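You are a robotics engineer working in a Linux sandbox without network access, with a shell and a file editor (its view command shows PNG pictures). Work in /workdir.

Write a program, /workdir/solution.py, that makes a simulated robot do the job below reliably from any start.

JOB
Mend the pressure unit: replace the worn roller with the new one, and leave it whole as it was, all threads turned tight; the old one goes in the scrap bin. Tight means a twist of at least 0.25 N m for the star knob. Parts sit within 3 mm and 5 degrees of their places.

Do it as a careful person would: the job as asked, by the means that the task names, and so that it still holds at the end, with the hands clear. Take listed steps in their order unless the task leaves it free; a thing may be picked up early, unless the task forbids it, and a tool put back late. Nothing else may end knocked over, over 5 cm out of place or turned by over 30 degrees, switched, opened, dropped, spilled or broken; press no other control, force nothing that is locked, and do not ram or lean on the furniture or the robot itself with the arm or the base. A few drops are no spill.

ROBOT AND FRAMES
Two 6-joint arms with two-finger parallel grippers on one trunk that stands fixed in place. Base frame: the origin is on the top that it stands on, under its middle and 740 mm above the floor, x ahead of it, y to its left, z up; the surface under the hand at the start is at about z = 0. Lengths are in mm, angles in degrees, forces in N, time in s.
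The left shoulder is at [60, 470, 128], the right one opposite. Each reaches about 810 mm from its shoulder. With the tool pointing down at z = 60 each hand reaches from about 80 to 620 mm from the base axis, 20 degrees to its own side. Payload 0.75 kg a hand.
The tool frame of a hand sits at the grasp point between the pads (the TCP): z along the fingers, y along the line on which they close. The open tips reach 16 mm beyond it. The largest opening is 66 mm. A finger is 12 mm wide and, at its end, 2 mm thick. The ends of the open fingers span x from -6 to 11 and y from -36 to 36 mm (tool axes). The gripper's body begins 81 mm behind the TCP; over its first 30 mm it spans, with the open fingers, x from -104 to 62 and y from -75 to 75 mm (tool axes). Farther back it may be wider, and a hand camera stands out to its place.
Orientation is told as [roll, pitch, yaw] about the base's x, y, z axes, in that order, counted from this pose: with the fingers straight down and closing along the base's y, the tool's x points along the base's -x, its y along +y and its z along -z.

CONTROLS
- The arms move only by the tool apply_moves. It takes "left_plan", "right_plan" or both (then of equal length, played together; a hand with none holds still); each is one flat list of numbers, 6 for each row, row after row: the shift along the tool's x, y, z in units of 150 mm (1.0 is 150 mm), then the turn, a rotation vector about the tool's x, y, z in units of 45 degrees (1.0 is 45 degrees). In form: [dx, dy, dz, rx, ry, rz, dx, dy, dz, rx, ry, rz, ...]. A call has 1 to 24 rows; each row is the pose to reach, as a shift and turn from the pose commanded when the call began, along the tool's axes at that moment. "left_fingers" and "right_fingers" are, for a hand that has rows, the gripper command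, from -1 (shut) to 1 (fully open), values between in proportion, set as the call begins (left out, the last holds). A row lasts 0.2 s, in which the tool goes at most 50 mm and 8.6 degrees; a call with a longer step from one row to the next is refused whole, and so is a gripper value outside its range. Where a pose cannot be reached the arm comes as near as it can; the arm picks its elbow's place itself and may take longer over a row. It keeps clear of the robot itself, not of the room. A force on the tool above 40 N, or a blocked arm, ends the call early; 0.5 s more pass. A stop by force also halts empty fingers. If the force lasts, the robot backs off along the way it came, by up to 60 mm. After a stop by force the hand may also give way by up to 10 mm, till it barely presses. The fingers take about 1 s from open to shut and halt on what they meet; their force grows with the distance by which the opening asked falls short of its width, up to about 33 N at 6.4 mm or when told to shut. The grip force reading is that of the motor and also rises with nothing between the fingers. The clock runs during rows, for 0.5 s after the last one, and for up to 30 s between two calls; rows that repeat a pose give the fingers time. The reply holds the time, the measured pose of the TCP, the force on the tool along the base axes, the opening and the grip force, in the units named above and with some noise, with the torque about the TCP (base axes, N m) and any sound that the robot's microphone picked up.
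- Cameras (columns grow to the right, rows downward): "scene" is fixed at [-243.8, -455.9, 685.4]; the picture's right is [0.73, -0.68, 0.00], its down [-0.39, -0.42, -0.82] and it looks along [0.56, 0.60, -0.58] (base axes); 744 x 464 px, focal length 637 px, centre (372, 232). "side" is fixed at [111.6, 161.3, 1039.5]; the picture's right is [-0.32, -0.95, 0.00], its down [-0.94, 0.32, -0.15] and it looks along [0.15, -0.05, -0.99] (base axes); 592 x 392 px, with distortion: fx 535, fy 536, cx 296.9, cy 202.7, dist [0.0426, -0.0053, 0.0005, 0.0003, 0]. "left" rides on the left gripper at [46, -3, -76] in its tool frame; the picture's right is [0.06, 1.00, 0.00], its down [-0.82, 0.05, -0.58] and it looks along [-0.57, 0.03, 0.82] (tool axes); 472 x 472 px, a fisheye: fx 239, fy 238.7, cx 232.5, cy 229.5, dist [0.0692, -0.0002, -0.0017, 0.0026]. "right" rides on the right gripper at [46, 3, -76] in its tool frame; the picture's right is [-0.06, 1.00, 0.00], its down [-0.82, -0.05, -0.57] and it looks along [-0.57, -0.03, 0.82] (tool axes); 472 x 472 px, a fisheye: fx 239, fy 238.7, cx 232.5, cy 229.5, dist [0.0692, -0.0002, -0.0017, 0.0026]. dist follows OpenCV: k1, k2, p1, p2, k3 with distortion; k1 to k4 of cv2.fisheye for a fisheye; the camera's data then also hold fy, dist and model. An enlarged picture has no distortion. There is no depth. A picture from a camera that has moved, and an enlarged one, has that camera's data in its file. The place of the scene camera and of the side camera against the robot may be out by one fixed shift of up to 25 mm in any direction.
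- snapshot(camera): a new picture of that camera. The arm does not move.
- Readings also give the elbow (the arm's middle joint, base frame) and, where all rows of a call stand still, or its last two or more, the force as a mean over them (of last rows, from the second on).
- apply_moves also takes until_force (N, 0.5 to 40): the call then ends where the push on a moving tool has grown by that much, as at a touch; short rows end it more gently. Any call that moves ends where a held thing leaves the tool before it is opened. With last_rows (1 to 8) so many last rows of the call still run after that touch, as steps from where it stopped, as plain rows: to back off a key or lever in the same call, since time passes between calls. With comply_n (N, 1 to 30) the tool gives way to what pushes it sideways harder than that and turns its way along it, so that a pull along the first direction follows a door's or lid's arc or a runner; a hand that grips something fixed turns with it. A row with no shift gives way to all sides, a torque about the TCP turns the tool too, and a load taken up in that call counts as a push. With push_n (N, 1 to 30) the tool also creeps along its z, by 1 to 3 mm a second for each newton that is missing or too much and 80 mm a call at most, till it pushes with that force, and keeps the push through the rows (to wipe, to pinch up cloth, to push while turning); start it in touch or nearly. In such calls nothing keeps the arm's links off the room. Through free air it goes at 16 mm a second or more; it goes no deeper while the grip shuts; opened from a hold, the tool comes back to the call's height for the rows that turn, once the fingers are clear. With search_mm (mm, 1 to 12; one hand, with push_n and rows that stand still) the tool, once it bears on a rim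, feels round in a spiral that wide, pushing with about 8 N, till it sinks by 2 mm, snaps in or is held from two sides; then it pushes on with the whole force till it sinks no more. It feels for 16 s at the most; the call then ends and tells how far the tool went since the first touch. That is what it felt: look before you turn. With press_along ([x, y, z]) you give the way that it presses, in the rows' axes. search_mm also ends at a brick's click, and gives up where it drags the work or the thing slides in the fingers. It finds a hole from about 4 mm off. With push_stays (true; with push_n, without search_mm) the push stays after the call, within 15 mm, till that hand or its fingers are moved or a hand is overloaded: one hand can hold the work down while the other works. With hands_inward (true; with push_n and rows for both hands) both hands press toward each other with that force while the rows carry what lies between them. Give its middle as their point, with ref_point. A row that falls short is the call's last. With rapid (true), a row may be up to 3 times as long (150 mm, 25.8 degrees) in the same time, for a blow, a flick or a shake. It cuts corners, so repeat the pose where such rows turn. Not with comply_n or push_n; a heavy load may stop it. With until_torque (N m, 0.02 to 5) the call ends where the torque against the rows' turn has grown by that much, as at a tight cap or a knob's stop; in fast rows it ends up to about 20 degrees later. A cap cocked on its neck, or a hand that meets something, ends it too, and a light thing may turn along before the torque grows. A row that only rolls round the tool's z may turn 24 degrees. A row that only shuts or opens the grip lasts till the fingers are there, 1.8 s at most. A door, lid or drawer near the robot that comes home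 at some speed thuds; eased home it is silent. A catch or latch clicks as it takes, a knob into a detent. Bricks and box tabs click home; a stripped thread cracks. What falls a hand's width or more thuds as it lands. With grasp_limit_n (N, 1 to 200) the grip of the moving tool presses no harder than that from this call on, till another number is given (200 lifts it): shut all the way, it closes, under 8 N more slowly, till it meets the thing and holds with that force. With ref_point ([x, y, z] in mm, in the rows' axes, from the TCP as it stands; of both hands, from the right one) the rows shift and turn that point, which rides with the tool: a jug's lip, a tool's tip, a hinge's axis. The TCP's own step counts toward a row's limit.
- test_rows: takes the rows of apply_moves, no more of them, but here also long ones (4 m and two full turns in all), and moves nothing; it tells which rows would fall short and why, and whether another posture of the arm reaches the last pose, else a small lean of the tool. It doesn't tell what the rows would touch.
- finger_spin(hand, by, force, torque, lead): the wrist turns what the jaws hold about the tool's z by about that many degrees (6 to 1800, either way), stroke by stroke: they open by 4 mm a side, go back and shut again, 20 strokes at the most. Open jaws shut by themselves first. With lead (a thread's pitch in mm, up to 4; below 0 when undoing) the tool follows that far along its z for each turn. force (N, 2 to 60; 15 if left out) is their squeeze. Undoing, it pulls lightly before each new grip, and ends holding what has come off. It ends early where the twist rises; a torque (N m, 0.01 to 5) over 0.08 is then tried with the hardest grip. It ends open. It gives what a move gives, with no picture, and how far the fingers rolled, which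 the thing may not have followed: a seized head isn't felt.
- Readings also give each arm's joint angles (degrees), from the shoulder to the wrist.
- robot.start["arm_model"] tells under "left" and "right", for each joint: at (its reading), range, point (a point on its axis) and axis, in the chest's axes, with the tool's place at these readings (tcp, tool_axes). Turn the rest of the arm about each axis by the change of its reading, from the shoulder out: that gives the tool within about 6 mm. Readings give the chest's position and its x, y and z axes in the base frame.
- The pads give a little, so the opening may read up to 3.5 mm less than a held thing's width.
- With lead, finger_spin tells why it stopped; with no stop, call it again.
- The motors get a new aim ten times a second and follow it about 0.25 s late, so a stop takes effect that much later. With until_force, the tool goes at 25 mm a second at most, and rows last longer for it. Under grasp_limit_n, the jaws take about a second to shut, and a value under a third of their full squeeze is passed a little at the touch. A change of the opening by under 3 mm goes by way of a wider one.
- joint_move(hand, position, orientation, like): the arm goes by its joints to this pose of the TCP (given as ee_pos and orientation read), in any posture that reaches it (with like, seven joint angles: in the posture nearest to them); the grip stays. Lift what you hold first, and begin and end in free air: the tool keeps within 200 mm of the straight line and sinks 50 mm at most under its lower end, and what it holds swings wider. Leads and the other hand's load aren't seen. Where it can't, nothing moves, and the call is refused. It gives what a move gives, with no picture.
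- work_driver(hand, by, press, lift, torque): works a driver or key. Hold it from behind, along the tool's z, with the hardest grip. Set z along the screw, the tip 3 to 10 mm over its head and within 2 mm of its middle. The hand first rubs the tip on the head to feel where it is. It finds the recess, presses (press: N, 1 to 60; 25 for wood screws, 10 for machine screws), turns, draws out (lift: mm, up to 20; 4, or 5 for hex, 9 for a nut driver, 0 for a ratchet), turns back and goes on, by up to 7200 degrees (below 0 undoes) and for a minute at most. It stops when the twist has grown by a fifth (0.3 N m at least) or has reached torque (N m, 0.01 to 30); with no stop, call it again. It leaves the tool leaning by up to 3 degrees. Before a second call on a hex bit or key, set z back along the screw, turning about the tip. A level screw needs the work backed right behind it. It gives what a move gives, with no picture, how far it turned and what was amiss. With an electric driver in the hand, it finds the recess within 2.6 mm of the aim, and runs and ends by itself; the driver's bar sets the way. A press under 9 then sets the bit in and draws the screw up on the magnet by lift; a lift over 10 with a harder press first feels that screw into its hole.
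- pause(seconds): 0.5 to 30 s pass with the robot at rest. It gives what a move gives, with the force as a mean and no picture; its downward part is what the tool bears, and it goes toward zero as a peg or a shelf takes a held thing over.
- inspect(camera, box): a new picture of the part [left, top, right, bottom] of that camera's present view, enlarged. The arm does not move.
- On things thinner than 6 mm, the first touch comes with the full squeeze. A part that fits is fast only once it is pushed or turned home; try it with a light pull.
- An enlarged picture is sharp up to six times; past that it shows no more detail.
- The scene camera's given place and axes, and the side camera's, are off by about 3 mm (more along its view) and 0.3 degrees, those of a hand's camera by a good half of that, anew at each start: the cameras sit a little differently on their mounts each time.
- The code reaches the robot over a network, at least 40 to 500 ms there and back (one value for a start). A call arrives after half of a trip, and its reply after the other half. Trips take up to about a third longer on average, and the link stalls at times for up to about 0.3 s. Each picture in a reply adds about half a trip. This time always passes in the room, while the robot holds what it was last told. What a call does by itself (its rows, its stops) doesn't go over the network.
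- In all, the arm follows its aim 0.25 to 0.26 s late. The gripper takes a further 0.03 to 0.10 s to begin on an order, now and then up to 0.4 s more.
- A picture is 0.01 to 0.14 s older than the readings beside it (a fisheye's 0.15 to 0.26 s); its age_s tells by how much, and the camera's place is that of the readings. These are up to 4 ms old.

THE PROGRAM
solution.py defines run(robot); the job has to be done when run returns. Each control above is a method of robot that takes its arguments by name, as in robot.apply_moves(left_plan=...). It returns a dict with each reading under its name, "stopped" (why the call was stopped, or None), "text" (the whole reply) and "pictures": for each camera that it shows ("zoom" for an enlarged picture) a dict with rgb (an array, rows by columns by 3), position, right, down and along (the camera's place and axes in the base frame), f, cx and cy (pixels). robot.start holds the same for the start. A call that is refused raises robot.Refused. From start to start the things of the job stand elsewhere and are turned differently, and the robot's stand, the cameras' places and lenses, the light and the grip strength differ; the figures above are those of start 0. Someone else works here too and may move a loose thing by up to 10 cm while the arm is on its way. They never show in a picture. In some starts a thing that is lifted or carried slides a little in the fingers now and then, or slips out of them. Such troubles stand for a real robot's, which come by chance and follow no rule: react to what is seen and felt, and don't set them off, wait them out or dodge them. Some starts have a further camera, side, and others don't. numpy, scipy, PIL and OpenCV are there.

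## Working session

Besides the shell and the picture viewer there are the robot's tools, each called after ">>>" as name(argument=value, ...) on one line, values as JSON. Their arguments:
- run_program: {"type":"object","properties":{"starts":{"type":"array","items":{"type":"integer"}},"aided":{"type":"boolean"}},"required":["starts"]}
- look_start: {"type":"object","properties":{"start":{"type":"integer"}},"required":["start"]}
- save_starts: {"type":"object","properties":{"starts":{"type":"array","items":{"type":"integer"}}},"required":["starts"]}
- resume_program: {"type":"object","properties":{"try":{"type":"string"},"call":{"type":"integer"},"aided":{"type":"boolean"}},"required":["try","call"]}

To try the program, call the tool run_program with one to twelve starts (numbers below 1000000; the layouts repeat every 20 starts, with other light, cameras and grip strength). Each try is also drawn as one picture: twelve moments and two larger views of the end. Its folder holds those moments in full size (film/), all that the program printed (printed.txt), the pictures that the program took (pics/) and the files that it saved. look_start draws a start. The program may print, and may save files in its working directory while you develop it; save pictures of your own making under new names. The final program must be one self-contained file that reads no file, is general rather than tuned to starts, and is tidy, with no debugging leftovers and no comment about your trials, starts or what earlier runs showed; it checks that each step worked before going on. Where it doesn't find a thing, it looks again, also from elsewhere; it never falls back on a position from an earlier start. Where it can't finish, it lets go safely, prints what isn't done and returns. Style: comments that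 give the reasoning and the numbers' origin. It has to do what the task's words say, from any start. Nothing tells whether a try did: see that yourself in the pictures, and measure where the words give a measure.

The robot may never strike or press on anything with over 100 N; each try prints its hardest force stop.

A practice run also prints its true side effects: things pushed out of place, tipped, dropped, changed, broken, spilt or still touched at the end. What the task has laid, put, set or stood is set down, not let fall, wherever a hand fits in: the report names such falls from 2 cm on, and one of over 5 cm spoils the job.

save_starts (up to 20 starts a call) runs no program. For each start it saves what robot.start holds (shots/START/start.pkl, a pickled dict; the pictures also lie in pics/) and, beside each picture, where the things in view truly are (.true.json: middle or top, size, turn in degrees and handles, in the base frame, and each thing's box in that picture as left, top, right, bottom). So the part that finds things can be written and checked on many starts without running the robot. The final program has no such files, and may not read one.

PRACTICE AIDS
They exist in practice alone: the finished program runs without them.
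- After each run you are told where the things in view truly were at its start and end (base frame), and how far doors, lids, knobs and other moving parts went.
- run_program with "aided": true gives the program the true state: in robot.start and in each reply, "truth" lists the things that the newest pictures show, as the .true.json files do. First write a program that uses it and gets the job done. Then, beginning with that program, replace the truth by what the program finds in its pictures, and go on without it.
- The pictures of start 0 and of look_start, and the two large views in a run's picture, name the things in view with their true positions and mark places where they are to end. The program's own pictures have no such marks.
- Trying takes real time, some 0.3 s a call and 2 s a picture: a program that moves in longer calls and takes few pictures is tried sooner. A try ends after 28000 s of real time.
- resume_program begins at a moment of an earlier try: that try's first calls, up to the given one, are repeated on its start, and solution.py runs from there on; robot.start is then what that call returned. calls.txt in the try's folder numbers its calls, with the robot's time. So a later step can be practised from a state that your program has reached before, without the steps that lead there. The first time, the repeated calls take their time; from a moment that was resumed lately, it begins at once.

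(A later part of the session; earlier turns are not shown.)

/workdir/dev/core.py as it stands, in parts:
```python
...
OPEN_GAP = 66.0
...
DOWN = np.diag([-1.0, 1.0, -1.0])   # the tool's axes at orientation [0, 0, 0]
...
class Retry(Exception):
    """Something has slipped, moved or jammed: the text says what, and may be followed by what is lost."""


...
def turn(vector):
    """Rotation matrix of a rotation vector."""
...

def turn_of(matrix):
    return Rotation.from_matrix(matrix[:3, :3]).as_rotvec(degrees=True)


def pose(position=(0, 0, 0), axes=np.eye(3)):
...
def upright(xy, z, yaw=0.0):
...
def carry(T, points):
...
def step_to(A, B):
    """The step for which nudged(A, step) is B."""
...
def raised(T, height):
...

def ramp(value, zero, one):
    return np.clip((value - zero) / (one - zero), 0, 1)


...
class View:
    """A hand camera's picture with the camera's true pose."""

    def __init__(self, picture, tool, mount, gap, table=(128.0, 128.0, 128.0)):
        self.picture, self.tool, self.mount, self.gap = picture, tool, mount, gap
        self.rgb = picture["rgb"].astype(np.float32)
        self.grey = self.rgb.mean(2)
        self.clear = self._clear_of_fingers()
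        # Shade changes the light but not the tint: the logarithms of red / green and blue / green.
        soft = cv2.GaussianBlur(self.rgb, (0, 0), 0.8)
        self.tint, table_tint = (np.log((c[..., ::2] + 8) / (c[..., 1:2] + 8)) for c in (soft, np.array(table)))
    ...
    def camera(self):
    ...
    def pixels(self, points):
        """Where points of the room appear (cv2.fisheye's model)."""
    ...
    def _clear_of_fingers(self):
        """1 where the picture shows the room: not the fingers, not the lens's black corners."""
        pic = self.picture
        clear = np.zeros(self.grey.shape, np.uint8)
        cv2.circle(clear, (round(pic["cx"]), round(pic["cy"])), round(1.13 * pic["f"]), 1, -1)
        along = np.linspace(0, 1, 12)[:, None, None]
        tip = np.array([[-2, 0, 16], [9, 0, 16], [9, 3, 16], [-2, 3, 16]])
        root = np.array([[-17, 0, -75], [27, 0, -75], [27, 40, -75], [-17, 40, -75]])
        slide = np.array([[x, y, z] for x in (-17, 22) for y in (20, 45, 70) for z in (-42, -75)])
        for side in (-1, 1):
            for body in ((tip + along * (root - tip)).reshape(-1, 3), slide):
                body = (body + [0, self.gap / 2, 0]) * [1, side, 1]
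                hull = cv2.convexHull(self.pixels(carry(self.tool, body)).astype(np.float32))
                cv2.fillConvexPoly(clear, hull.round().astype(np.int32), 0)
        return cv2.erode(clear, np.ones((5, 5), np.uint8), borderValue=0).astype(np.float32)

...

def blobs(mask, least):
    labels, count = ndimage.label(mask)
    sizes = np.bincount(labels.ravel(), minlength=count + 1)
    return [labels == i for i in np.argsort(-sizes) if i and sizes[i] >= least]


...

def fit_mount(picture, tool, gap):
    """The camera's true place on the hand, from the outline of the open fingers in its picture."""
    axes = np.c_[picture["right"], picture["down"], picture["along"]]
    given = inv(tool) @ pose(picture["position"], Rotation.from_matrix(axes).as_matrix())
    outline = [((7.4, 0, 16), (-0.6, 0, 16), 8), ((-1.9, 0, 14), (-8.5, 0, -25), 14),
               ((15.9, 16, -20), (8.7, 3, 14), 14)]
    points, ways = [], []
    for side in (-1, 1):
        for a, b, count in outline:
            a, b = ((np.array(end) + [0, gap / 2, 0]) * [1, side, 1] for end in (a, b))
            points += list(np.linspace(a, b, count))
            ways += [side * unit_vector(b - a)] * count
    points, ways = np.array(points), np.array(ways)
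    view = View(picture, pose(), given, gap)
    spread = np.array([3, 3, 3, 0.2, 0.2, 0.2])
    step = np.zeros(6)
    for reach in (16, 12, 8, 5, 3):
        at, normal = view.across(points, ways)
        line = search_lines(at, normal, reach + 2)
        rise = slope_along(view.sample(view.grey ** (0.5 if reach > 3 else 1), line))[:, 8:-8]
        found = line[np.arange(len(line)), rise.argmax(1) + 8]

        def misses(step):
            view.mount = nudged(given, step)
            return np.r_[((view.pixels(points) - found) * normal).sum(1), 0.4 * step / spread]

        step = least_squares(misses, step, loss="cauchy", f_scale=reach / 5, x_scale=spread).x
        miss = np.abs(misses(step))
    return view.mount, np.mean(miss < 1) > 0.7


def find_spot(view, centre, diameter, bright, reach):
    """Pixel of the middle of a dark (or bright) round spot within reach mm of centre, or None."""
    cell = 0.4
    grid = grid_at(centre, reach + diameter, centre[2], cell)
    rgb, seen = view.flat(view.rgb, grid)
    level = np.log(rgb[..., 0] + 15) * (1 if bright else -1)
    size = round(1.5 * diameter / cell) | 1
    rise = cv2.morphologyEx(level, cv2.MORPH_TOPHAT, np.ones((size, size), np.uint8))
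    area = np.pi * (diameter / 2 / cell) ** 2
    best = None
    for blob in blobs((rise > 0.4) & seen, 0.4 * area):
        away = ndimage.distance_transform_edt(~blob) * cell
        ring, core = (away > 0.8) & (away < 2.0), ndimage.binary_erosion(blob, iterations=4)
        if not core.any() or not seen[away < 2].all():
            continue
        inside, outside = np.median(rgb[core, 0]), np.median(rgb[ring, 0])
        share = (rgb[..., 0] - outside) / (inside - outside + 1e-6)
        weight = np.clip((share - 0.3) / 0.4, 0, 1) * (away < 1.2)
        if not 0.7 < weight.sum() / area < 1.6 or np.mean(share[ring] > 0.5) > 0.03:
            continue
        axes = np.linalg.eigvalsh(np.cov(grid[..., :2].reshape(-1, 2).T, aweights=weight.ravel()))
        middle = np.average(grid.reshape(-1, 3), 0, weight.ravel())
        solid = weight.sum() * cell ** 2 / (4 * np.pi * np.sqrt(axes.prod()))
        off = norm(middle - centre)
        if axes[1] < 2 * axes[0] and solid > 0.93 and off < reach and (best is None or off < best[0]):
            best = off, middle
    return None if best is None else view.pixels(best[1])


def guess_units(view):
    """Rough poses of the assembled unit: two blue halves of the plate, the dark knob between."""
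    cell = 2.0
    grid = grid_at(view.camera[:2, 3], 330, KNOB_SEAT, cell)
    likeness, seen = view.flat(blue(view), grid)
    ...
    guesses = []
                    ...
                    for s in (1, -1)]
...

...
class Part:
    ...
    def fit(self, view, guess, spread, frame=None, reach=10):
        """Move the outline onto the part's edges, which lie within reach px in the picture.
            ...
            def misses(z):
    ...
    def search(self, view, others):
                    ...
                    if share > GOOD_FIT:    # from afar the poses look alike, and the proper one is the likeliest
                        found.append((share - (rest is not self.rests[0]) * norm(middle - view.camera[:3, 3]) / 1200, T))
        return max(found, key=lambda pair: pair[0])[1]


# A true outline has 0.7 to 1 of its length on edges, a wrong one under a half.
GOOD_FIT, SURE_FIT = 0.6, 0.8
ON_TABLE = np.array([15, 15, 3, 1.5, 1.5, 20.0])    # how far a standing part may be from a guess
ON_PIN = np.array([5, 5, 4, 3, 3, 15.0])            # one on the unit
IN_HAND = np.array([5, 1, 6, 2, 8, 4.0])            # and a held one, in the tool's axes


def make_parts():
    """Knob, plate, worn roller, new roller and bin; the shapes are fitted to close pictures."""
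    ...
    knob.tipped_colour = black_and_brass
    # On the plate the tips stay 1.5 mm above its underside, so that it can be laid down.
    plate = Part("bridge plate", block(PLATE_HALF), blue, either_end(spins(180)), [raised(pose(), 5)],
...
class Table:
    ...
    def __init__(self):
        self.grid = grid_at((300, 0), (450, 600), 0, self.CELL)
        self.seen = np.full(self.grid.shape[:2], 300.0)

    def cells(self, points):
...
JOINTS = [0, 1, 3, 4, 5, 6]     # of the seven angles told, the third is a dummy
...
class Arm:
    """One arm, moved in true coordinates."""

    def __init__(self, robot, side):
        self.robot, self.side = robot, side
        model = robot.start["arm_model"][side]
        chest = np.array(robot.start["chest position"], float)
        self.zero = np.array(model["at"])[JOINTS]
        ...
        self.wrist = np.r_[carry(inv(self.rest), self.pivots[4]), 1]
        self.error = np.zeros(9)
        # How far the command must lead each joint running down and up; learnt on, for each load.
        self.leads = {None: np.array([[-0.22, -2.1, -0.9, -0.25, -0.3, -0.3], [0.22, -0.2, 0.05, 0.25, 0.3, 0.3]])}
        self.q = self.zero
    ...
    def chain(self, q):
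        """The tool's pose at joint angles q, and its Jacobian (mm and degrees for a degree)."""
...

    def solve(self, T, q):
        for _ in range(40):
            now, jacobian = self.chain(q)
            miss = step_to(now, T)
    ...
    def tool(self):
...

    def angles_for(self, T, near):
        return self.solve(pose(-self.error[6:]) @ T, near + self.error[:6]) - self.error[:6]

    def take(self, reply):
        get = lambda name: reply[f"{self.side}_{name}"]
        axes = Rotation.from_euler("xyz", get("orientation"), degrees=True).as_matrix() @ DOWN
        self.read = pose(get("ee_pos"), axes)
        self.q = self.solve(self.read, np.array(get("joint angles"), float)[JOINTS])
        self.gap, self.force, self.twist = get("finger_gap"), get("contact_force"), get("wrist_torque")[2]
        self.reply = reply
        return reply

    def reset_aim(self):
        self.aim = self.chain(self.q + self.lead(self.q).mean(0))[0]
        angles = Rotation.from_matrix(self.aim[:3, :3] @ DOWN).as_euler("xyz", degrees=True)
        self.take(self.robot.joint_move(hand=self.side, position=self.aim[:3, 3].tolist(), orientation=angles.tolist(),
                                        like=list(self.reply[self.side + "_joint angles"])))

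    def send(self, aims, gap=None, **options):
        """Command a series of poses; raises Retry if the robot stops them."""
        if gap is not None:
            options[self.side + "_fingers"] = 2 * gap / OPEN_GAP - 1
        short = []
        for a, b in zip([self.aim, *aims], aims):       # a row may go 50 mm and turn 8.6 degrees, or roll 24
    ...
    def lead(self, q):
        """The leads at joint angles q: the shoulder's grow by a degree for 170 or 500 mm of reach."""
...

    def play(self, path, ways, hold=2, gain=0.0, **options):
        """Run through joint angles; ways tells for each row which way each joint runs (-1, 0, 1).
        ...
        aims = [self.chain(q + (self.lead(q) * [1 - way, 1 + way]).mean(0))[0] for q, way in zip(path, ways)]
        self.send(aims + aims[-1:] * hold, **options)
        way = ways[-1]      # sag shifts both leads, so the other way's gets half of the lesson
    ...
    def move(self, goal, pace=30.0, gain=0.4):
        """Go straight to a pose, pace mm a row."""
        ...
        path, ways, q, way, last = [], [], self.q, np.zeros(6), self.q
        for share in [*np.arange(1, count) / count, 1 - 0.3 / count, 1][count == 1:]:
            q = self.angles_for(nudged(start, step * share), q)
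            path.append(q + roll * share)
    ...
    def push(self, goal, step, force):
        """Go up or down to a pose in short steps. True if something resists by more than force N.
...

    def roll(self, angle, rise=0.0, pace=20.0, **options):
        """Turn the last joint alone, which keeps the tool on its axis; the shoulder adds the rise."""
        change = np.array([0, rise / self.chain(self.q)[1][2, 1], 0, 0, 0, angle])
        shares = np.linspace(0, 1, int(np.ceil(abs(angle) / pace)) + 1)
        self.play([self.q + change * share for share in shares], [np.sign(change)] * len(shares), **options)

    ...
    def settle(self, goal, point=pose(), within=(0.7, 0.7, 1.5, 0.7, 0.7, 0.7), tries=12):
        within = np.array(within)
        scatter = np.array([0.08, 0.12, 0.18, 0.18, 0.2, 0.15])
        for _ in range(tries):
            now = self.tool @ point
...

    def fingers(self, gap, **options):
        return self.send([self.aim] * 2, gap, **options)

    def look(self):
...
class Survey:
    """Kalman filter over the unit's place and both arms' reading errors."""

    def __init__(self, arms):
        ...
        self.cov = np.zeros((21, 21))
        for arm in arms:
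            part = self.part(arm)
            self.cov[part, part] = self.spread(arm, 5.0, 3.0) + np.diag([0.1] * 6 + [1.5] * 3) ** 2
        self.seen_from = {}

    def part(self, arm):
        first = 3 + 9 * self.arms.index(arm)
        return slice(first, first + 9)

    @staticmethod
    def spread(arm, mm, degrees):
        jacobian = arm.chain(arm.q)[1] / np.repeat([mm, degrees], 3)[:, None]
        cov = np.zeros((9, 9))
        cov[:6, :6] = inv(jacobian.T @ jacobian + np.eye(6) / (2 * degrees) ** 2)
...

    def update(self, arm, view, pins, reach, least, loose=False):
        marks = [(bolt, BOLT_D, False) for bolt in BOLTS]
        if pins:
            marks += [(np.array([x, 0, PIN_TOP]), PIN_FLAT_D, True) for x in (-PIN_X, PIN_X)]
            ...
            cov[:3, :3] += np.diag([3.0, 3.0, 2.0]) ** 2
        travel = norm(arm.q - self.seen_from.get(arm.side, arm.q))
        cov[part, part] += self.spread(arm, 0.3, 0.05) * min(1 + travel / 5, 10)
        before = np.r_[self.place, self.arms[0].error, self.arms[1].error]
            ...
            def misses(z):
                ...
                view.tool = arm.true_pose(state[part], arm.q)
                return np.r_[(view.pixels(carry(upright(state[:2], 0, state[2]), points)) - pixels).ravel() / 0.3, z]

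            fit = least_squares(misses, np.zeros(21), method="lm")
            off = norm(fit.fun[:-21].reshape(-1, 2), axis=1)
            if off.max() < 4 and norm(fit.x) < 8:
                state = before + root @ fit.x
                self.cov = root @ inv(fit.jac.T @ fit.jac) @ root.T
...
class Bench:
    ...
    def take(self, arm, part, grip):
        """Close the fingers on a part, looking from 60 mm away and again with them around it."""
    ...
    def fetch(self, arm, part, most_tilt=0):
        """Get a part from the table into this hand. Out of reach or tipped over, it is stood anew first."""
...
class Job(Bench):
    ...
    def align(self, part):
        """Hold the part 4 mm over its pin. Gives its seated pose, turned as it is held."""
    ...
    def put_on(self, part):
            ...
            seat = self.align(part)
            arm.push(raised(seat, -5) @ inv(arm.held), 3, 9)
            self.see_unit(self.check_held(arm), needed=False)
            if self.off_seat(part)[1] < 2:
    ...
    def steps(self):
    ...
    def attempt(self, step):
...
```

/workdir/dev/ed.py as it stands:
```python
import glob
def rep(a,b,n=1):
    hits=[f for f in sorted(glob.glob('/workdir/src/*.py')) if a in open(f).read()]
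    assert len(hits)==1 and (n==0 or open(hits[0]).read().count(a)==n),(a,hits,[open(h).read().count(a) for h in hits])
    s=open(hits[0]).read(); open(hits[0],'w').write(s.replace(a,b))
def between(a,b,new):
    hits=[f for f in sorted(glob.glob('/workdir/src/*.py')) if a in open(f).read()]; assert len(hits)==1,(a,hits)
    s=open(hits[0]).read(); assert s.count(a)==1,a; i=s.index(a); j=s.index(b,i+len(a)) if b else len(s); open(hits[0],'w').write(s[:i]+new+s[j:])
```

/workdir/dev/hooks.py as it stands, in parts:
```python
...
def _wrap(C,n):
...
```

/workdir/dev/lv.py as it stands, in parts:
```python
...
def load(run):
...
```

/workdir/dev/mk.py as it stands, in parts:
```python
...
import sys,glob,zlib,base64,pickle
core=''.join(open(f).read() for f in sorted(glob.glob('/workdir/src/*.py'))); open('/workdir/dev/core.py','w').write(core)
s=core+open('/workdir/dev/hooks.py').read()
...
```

```bash
cd /workdir/dev && cat > /tmp/p1.py <<'EOF'
from ed import *
rep('''    def roll(self, angle''','''    def rub(self):
        """Rub round a small circle, pressing lightly. True if the load sinks: its bore has found the pin."""
        start = self.tool
        for turns, radius in zip(0.4 * np.arange(8), np.linspace(0.7, 1.6, 8)):
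            self.move(pose(turn([0, 0, 360 * turns]) @ [radius, 0, -1.5]) @ start, gain=0)
            if self.tool[2, 3] < start[2, 3] - 1.5:
                return True
        return False

    def roll(self, angle''')
rep('''            arm.push(raised(seat, -5) @ inv(arm.held), 3, 9)
''','''            home = raised(seat, -5) @ inv(arm.held)
            while arm.push(home, 3, 9) and arm.tool[2, 3] > home[2, 3] + 9 and arm.rub():
                pass        # with half a millimetre of play it may hang on the pin's edge
''')
EOF
python3 - < /tmp/p1.py; cd ..; cat > dev/x2.py <<'EOF'

def _run(robot):
    job=Job(robot); job.attempt(job.fit_roller)
_wrap(Arm,'rub')
EOF
python3 dev/mk.py 020_start49 4 dev/x2.py; python3 -c "
import pickle;print(pickle.load(open('runs/020_start47/state_4.pkl','rb'))['n'])"
```

```text
resume at call 202
193
```

>>> resume_program(try="020_start49", call=202, aided=true)

```text
start 49: the program ran to its end; ended at 450 s after 77 calls; force stops 0; side effects: none; picture: runs/026_start49/film.png
truly, at the start (base frame, mm): steel roller middle [330.0, 195.0, 51.0], turned -90.0 degrees; new roller middle [338.0, -33.0, 23.0], turned 38.0 degrees; bridge plate middle [330.0, 150.0, 79.0], turned -90.0 degrees; star knob middle [330.0, 150.0, 96.0], turned -90.0 degrees; worn roller middle [330.0, 105.0, 51.0], turned -90.0 degrees; scrap bin top [321.0, -193.0, 4.0], turned -100.0 degrees; pressure unit base middle [330.0, 150.0, 46.0], turned -90.0 degrees; label roll middle [180.0, 70.0, 20.0], turned -90.0 degrees; scrap bin middle [321.0, -193.0, 25.0], turned -100.0 degrees; leaflet middle [547.0, 36.0, 133.0], turned -90.0 degrees
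truly, at the end (base frame, mm): steel roller middle [330.0, 195.0, 51.0], turned -90.0 degrees; new roller middle [330.0, 105.0, 51.0], turned 113.0 degrees; bridge plate middle [332.0, 358.0, 5.0], turned -99.0 degrees; star knob middle [214.0, 178.0, 13.0], turned -139.0 degrees; worn roller middle [326.0, -196.0, 27.0], turned -157.0 degrees; scrap bin top [321.0, -192.0, 4.0], turned -100.0 degrees; pressure unit base middle [330.0, 150.0, 46.0], turned -90.0 degrees; label roll middle [180.0, 70.0, 20.0], turned -90.0 degrees; leaflet middle [547.0, 36.0, 133.0], turned -90.0 degrees; scrap bin middle [321.0, -192.0, 25.0], turned -100.0 degrees
calls 279 t 449.5 cpu 4
```

```bash
cd /workdir && python3 dev/lg.py 026_start49 5ct 252 262 | cut -c1-110; python3 dev/mk.py 020_start47 4 dev/x2.py
```

```text
===== 026_start49
#252 416.4 l {plan: 2} -> [326.8 108.4 115.3] [0.4 0.2 88.9] F[6.6 -7.5 -5.6] Tz 0.01 gap 55.7
<<<<< settle True
<<<< align [325.8 105.9 50.5]
>>>> push [326.2 108.5 51.7] 3 9 #253 t416.4
 TRUTH new roller [329, 105, 107] 113.0 0
#254 418.2 l {plan: 3} -> [325.6 108.1 112.6] [0.5 0.0 89.3] F[2.1 -1.6 1.8] Tz -0.07 gap 55.7
 TRUTH new roller [330, 104, 103] 113.0 0
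#255 419.5 l {plan: 3} -> [326.1 107.7 109] [0.6 0.0 89.3] F[2.1 -2.7 2.8] Tz 0.01 gap 55.7
 TRUTH new roller [330, 105, 100] 113.0 0
#256 420.8 l {plan: 3} -> [326.1 109.0 105.4] [0.6 0.1 89.3] F[5.0 -7.7 -1.5] Tz -0.03 gap 55.7
 TRUTH new roller [330, 105, 96] 113.0 0
#257 422.3 l {plan: 3} -> [326.2 108.8 101.8] [0.4 0.3 89.3] F[4.6 -5.0 2.1] Tz -0.01 gap 55.7
 TRUTH new roller [330, 105, 95] 112.0 1
#258 423.6 l {plan: 3} -> [326.3 108.4 100.8] [0.3 0.4 88.9] F[1.8 -1.3 2.7] Tz -0.06 gap 55.7
 TRUTH new roller [330, 105, 91] 113.0 0
#259 424.9 l {plan: 3} -> [326.2 108.7 97.1] [0.5 0.2 89.2] F[0.9 -0.9 0.7] Tz 0.02 gap 55.7
 TRUTH new roller [330, 105, 87] 113.0 0
#260 426.2 l {plan: 3} -> [326.0 108.9 92.8] [0.5 0.2 89.2] F[2.9 -2.1 1.1] Tz -0.03 gap 55.7
 TRUTH new roller [330, 105, 84] 113.0 0
#261 427.6 l {plan: 3} -> [326.0 108.8 89.6] [0.5 0.2 89.2] F[2.2 -1.5 1.2] Tz 0.0 gap 55.7
 TRUTH new roller [330, 105, 81] 113.0 0
#262 428.9 l {plan: 3} -> [326.0 108.6 86.3] [0.5 0.2 89.2] F[3.1 -2.0 2.3] Tz -0.01 gap 55.7
 TRUTH new roller [330, 105, 76] 113.0 0
resume at call 193
```

>>> resume_program(try="020_start47", call=193, aided=true)

```text
start 47: the program ran to its end; ended at 450 s after 79 calls; force stops 0; side effects: none; picture: runs/027_start47/film.png
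truly, at the start (base frame, mm): steel roller middle [330.0, 195.0, 51.0], turned -90.0 degrees; new roller middle [326.0, -28.0, 23.0], turned 75.0 degrees; bridge plate middle [330.0, 150.0, 79.0], turned -90.0 degrees; star knob middle [330.0, 150.0, 96.0], turned -90.0 degrees; worn roller middle [330.0, 105.0, 51.0], turned -90.0 degrees; scrap bin top [391.0, -169.0, 4.0], turned -92.0 degrees; scrap bin middle [391.0, -169.0, 25.0], turned -92.0 degrees; pressure unit base middle [330.0, 150.0, 46.0], turned -90.0 degrees; label roll middle [180.0, 70.0, 20.0], turned -90.0 degrees; leaflet middle [623.0, 107.0, 133.0], turned -98.0 degrees
truly, at the end (base frame, mm): steel roller middle [330.0, 195.0, 51.0], turned -90.0 degrees; new roller middle [330.0, 105.0, 51.0], turned -135.0 degrees; bridge plate middle [329.0, 359.0, 5.0], turned -100.0 degrees; star knob middle [222.0, 177.0, 13.0], turned -100.0 degrees; worn roller middle [393.0, -171.0, 27.0], turned -97.0 degrees; scrap bin top [391.0, -169.0, 4.0], turned -92.0 degrees; pressure unit base middle [330.0, 150.0, 46.0], turned -90.0 degrees; label roll middle [180.0, 70.0, 20.0], turned -90.0 degrees; leaflet middle [623.0, 107.0, 133.0], turned -98.0 degrees; scrap bin middle [391.0, -169.0, 25.0], turned -92.0 degrees
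calls 272 t 449.2 cpu 3
```

```bash
cd /workdir && python3 dev/lg.py 027_start47 5c 239 250 | cut -c1-110
```

```text
===== 027_start47
#239 409.3 l {plan: 2} -> [334.5 108.8 115.3] [0.5 0.6 90.2] F[-1.0 1.9 -5.3] Tz -0.04 gap 55.5
#240 410.5 l {plan: 2} -> [334.4 108.7 115.5] [0.5 0.6 90] F[1.4 -0.2 -3.9] Tz 0.0 gap 55.5
#241 411.6 l {plan: 2} -> [333.5 108.3 115.5] [0.5 0.6 89.9] F[2.8 -3.8 -3.1] Tz 0.01 gap 55.5
#242 412.7 l {plan: 2} -> [333.0 108.9 115.6] [0.6 0.4 90.4] F[-0.1 -0.4 -4.2] Tz 0.02 gap 55.5
<<<<< settle True
<<<< align [333.0 105.5 50.5]
>>>> push [333.2 108.5 51.1] 3 9 #243 t412.7
#244 414.3 l {plan: 3} -> [333.8 108.5 112.4] [0.4 0.3 89.6] F[2.1 -1.4 0.6] Tz -0.02 gap 55.5
#245 415.6 l {plan: 3} -> [333.1 108.5 108.8] [0.5 0.4 89.9] F[5.8 -7.7 -0.9] Tz -0.07 gap 55.5
#246 416.9 l {plan: 3} -> [333.3 108.9 105.4] [0.5 0.3 90] F[0.0 0.6 0.7] Tz -0.04 gap 55.5
#247 418.2 l {plan: 3} -> [333.7 108.6 104.1] [0.4 0.3 89.9] F[0.8 0.2 1.8] Tz 0.01 gap 55.5
#248 419.5 l {plan: 3} -> [333.3 109.2 100.1] [0.4 0.3 89.9] F[0.4 1.3 -1] Tz -0.02 gap 55.5
#249 420.8 l {plan: 3} -> [333.4 108.7 96.6] [0.4 0.3 89.9] F[1.3 -0.7 1.1] Tz -0.02 gap 55.5
#250 422.1 l {plan: 3} -> [333.8 108.7 93.2] [0.4 0.2 89.9] F[-0.6 -1.0 1.1] Tz -0.06 gap 55.5
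```

```bash
cd /workdir && cat > dev/x2.py <<'EOF'

def _run(robot):
    job=Job(robot); arm=job.fitter; p=job.new; job.fetch(arm,p)
    for a,r in ((0,1),(90,1),(180,1),(270,1),(45,1.6),(135,1.6),(225,1.6),(315,1.6)):
        seat=job.align(p); off=pose(turn([0,0,a])@[r,0,0]); b=arm.push(off@raised(seat,44)@inv(arm.held),3,9); n=_S['n']; t=_S['truth']['new roller'][0]
        ok=arm.rub() if b else None
        print(a,r,'blocked',b,t,'rub',ok,_S['n']-n,arm.force)
        arm.push(raised(seat,63)@inv(arm.held),5,14)
EOF
python3 dev/mk.py 020_start47 4 dev/x2.py
```

```text
resume at call 193
```

>>> resume_program(try="020_start47", call=193, aided=true)

```text
start 47: the program ran to its end; ended at 592 s after 194 calls; force stops 0; side effects: pu new is still touched; picture: runs/028_start47/film.png
truly, at the start (base frame, mm): steel roller middle [330.0, 195.0, 51.0], turned -90.0 degrees; new roller middle [326.0, -28.0, 23.0], turned 75.0 degrees; bridge plate middle [330.0, 150.0, 79.0], turned -90.0 degrees; star knob middle [330.0, 150.0, 96.0], turned -90.0 degrees; worn roller middle [330.0, 105.0, 51.0], turned -90.0 degrees; scrap bin top [391.0, -169.0, 4.0], turned -92.0 degrees; scrap bin middle [391.0, -169.0, 25.0], turned -92.0 degrees; pressure unit base middle [330.0, 150.0, 46.0], turned -90.0 degrees; label roll middle [180.0, 70.0, 20.0], turned -90.0 degrees; leaflet middle [623.0, 107.0, 133.0], turned -98.0 degrees
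truly, at the end (base frame, mm): steel roller middle [330.0, 195.0, 51.0], turned -90.0 degrees; new roller middle [330.0, 105.0, 113.0], turned -123.0 degrees; bridge plate middle [329.0, 359.0, 5.0], turned -100.0 degrees; star knob middle [222.0, 177.0, 13.0], turned -100.0 degrees; worn roller middle [393.0, -171.0, 27.0], turned -97.0 degrees; scrap bin top [391.0, -169.0, 4.0], turned -92.0 degrees; pressure unit base middle [330.0, 150.0, 46.0], turned -90.0 degrees; label roll middle [180.0, 70.0, 20.0], turned -90.0 degrees; leaflet middle [623.0, 107.0, 133.0], turned -98.0 degrees; scrap bin middle [391.0, -169.0, 25.0], turned -92.0 degrees
0 1 blocked True [331.0, 105.0, 103.0] rub True 5 [-6.5, 11.0, -4.9]
90 1 blocked False [330.0, 105.0, 96.0] rub None 0 [1.3, -2.7, 1.4]
180 1 blocked False [330.0, 105.0, 92.0] rub None 0 [7.1, -8.0, -0.3]
270 1 blocked True [330.0, 105.0, 103.0] rub True 3 [-8.8, 12.0, -4.5]
45 1.6 blocked True [330.0, 105.0, 103.0] rub True 2 [11.2, -13.6, -4.1]
135 1.6 blocked False [330.0, 105.0, 94.0] rub None 0 [5.3, -7.6, -0.3]
225 1.6 blocked True [330.0, 105.0, 103.0] rub True 3 [-9.0, 13.2, -4.2]
315 1.6 blocked True [331.0, 104.0, 104.0] rub False 8 [-9.4, 13.8, -1.1]
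calls 387 t 592.0 cpu 7
```

```bash
cd /workdir/dev && cat > /tmp/t.py <<'EOF'
from vf import *
import glob
src=open('/workdir/dev/core.py').read(); i=src.index('def fit_mount'); j=src.index('def find_spot'); exec(src[i:j].replace('np.mean(miss < 1) > 0.7','np.mean(miss < 1)'))
out=[]
for r in sorted(glob.glob('/workdir/runs/018*')+glob.glob('/workdir/runs/020*')):
    V=load(r.split('/')[-1])
    for side,i in (('l',0),('l',2),('r',3),('r',5)):
        d=V[i]; pic=dict(d['pic']); C=d['mount']; pic.update(position=C[:3,3],right=C[:3,0],down=C[:3,1],along=C[:3,2])
        M,s=fit_mount(pic,pose(),d['gap']); out.append((round(float(norm(step_to(C,M)[:3])),2),round(float(s),2),r.split('_start')[1]+side+str(i)))
print('shift',sorted(out)[-8:],np.median([o[0] for o in out])); print('share',sorted(out,key=lambda o:o[1])[:6])
EOF
python3 - < /tmp/t.py; awk 'length>120{print FILENAME": "FNR": "length}' ../src/*.py; python3 -m pyflakes core.py 2>&1 | head -3
```

```text
shift [(0.2, 0.94, '13r5'), (0.21, 1.0, '41l2'), (0.22, 0.96, '45r3'), (0.24, 1.0, '44l0'), (0.34, 1.0, '8r3'), (0.35, 0.95, '14r5'), (0.35, 0.99, '49r3'), (0.52, 0.92, '49r5')] 0.1
share [(0.18, 0.9, '11r5'), (0.07, 0.92, '8r5'), (0.52, 0.92, '49r5'), (0.2, 0.94, '13r5'), (0.09, 0.94, '45l0'), (0.19, 0.94, '48r5')]
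../src/25_parts.py: 136: 121
../src/40_job.py: 383: 129
../src/40_job.py: 428: 125
python3.13: No module named pyflakes
```

```bash
cd /workdir && mkdir -p bak && cp -r src bak/src_$(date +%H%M) && cd dev && cat > /tmp/p1.py <<'EOF'
from ed import *
rep('''    """Something has slipped, moved or jammed: the text says what, and may be followed by what is lost."""
''','''    """Something has slipped, moved or jammed; lost is what has to be found anew before going on."""

    def __init__(self, text, lost=None):
        super().__init__(text)
        self.lost = lost
''')
rep('''def turn_of(matrix):
''','''def turn_of(matrix):
    """Rotation vector of a rotation matrix or a pose."""
''')
rep('''def ramp(value, zero, one):
''','''def ramp(value, zero, one):
    """A soft threshold: 0 at the value zero, 1 at the value one."""
''')
rep('''    """A hand camera's picture with the camera's true pose."""
''','''    """A hand camera's picture, with the tool's true pose, the camera's mount on it and the opening."""
''')
rep('''        cv2.circle(clear, (round(pic["cx"]), round(pic["cy"])), round(1.13 * pic["f"]), 1, -1)
''','''        cv2.circle(clear, (round(pic["cx"]), round(pic["cy"])), round(1.13 * pic["f"]), 1, -1)      # 60 degrees
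        # A finger is a wedge from its tip to its root, on a slide; both are taken a little too large.
''')
rep('''def blobs(mask, least):
''','''def blobs(mask, least):
    """The mask's patches of at least so many cells, the largest first."""
''')
rep('''    """The camera's true place on the hand, from the outline of the open fingers in its picture."""
''','''    """The camera's true place on the hand, from the dark, open fingers' edges in its picture, or None."""
''')
rep('''    outline = [((7.4, 0, 16)''','''    # A finger's tip, lower edge and back, from its pad's face: both ends, and how many points to use.
    outline = [((7.4, 0, 16)''')
rep('''    spread = np.array([3, 3, 3, 0.2, 0.2, 0.2])
''','''    spread = np.array([3, 3, 3, 0.2, 0.2, 0.2])     # how far the description says the mount may be off
''')
rep('''        miss = np.abs(misses(step))
    return view.mount, np.mean(miss < 1) > 0.7
''','''        on_edges = np.mean(np.abs(misses(step)) < 1)
    return view.mount if on_edges > 0.7 else None
''')
rep('''    level = np.log(rgb[..., 0] + 15) * (1 if bright else -1)
''','''    level = np.log(rgb[..., 0] + 15) * (1 if bright else -1)    # red, in which the blue plate is darkest
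''')
rep('''        inside, outside = np.median''','''        # Weigh by the half-way grey, which blur doesn't shift; then ask for a lone, round disc of that size.
        inside, outside = np.median''')
rep('''    """Rough poses of the assembled unit: two blue halves of the plate, the dark knob between."""
''','''    """Rough poses of the assembled unit, from the plate's blue halves; the darker roller is the worn one."""
''')
rep('''                        found.append((share - (rest is not self.rests[0]) * norm(middle - view.camera[:3, 3]) / 1200, T))
''','''                        doubt = 0 if rest is self.rests[0] else norm(middle - view.camera[:3, 3]) / 1200
                        found.append((share - doubt, T))
''')
rep('''# A true outline has 0.7 to 1 of its length on edges, a wrong one under a half.
GOOD_FIT, SURE_FIT = 0.6, 0.8
ON_TABLE = np.array([15, 15, 3, 1.5, 1.5, 20.0])    # how far a standing part may be from a guess
ON_PIN = np.array([5, 5, 4, 3, 3, 15.0])            # one on the unit
IN_HAND = np.array([5, 1, 6, 2, 8, 4.0])            # and a held one, in the tool's axes


''','')
rep('''- parts

''','''- parts

# A true outline has 0.7 to 1 of its length on edges, a wrong one mostly under a half.
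GOOD_FIT, SURE_FIT = 0.6, 0.8
ON_TABLE = np.array([15, 15, 3, 1.5, 1.5, 20.0])    # how far a standing part may be from a guess
ON_PIN = np.array([5, 5, 4, 3, 3, 15.0])            # one on the unit
IN_HAND = np.array([5, 1, 6, 2, 8, 4.0])            # and a held one, in the tool's axes


''')
rep('''    # On the plate the tips stay''','''    # On the plate the tips (16 mm past the TCP) stay''')
rep('''        self.seen = np.full(self.grid.shape[:2], 300.0)
''','''        self.seen = np.full(self.grid.shape[:2], 300.0)     # what is unseen may be as tall as the leaflet
''')
# ---- arms
rep('''    """One arm, moved in true coordinates."""
''','''    """One arm, moved in true coordinates.

    Three poses are kept apart: aim is what was commanded, read what the motors tell, and tool where
    the hand truly is. The soft joints stop short of their aim, so each command leads its goal.
    """
''')
rep('''        self.error = np.zeros(9)
        # How far the command must lead each joint running down and up; learnt on, for each load.
''','''        self.error = np.zeros(9)            # true less read: six joint angles and a shift
        # The lead of each joint, running down and up: its friction and sag over its stiffness.
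        # These are first values; they are learnt on while moving, apart for each load.
''')
rep('''    def solve(self, T, q):
''','''    def solve(self, T, q):
        """The joint angles near q at which the model gives pose T, by damped Newton steps."""
''')
rep('''    def angles_for(self, T, near):
''','''    def angles_for(self, T, near):
        """What the joints read when the tool truly is at T."""
''')
between('''    def take(self, reply):''','''    def send(self''','''    def take(self, reply):
        """Note a reply's readings. The pose is told more finely than the angles, so they are solved from it."""
        def get(name):
            return reply[f"{self.side}_{name}"]

        axes = Rotation.from_euler("xyz", get("orientation"), degrees=True).as_matrix() @ DOWN
        self.read, self.angles = pose(get("ee_pos"), axes), np.array(get("joint angles"), float)
        self.q = self.solve(self.read, self.angles[JOINTS])
        self.gap, self.force, self.twist = get("finger_gap"), get("contact_force"), get("wrist_torque")[2]

    def reset_aim(self):
        """Rows count from the commanded pose, which is never told: an absolute move makes it known."""
        aim = self.chain(self.q + self.lead(self.q).mean(0))[0]
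        orientation = Rotation.from_matrix(aim[:3, :3] @ DOWN).as_euler("xyz", degrees=True)
        with contextlib.suppress(self.robot.Refused):       # then the leads take up the difference
            self.take(self.robot.joint_move(hand=self.side, position=aim[:3, 3].tolist(),
                                            orientation=orientation.tolist(), like=self.angles.tolist()))
            self.aim = aim

''')
rep('''        for share in [*np.arange(1, count) / count, 1 - 0.3 / count, 1][count == 1:]:
''','''        for share in [*np.arange(1, count) / count, 1 - 0.3 / count, 1][count == 1:]:     # the last row is gentle
''')
rep('''        for turns, radius in zip(0.4 * np.arange(8), np.linspace(0.7, 1.6, 8)):
            self.move(pose(turn([0, 0, 360 * turns]) @ [radius, 0, -1.5]) @ start, gain=0)
''','''        for k, radius in enumerate(np.linspace(0.7, 1.6, 8)):       # a growing star, as wide as the arm scatters
            self.move(pose(turn([0, 0, 144 * k]) @ [radius, 0, -1.5]) @ start, gain=0)
''')
rep('"""Rub round a small circle, pressing lightly.','"""Rub to and fro, pressing lightly.')
rep('''        within = np.array(within)
        scatter = np.array([0.08, 0.12, 0.18, 0.18, 0.2, 0.15])
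''','''        """Bring a frame that rides on the tool (point) to a pose, as near as within tells for each axis.

        A joint that is set moving sticks again somewhere near its goal, so each correction
        uses only the joints that mend more than they scatter.
        """
        within = np.array(within)
        scatter = np.array([0.08, 0.12, 0.18, 0.18, 0.2, 0.15])     # degrees, a part of each joint's friction band
''')
rep('''    def fingers(self, gap, **options):
        return self.send([self.aim] * 2, gap, **options)
''','''    def fingers(self, gap):
        self.send([self.aim] * 2, gap)
''')
rep('''    def send(self, aims, gap=None, **options):
        """Command a series of poses; raises Retry if the robot stops them."""
        if gap is not None:
            options[self.side + "_fingers"] = 2 * gap / OPEN_GAP - 1
''','''    def send(self, aims, gap=None):
        """Command a series of poses; raises Retry if the robot stops them or the load is lost."""
        options = {} if gap is None else {self.side + "_fingers": 2 * gap / OPEN_GAP - 1}
''')
rep("hold=2, gain=0.0, **options):","hold=2, gain=0.0):")
rep("aims[-1:] * hold, **options)","aims[-1:] * hold)")
rep("rise=0.0, pace=20.0, **options):","rise=0.0):")
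rep("np.ceil(abs(angle) / pace)) + 1)","np.ceil(abs(angle) / 20)) + 1)")
rep("* len(shares), **options)","* len(shares))")
rep('''    """Kalman filter over the unit's place and both arms' reading errors."""
''','''    """Kalman filter over the unit's place (x, y, yaw) and both arms' reading errors.

    It is fed with the unit's marks as the hand cameras see them: four bolt heads and two pin ends.
    """
''')
rep('''        for arm in arms:
            part = self.part(arm)
''','''        for arm in arms:        # by the description, a hand is some millimetres and 2 to 6 degrees off
            part = self.part(arm)
''')
rep('''    def part(self, arm):
''','''    def part(self, arm):
        """Where this arm's errors are in the filter's state."""
''')
rep('''    def spread(arm, mm, degrees):
''','''    def spread(arm, mm, degrees):
        """Covariance of joint errors that put the tool off by about so much."""
''')
rep('''least, loose=False):
''','''least, loose=False):
        """Use the marks found within reach mm of where they should be. False unless least of them agree."""
''')
rep('''        travel = norm(arm.q - self.seen_from.get(arm.side, arm.q))
''','''        travel = norm(arm.q - self.seen_from.get(arm.side, arm.q))      # the errors change with the posture
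''')
rep('''                return np.r_[(view.pixels(carry(upright(state[:2], 0, state[2]), points)) - pixels).ravel() / 0.3, z]
''','''                expected = view.pixels(carry(upright(state[:2], 0, state[2]), points))
                return np.r_[(expected - pixels).ravel() / 0.3, z]      # a spot's middle is good to 0.3 px
''')
rep('''            if off.max() < 4 and norm(fit.x) < 8:
''','''            if off.max() < 4 and norm(fit.x) < 8:       # in standard deviations; else the worst mark is false
''')
EOF
python3 - < /tmp/p1.py && echo done
```

```text
done
```

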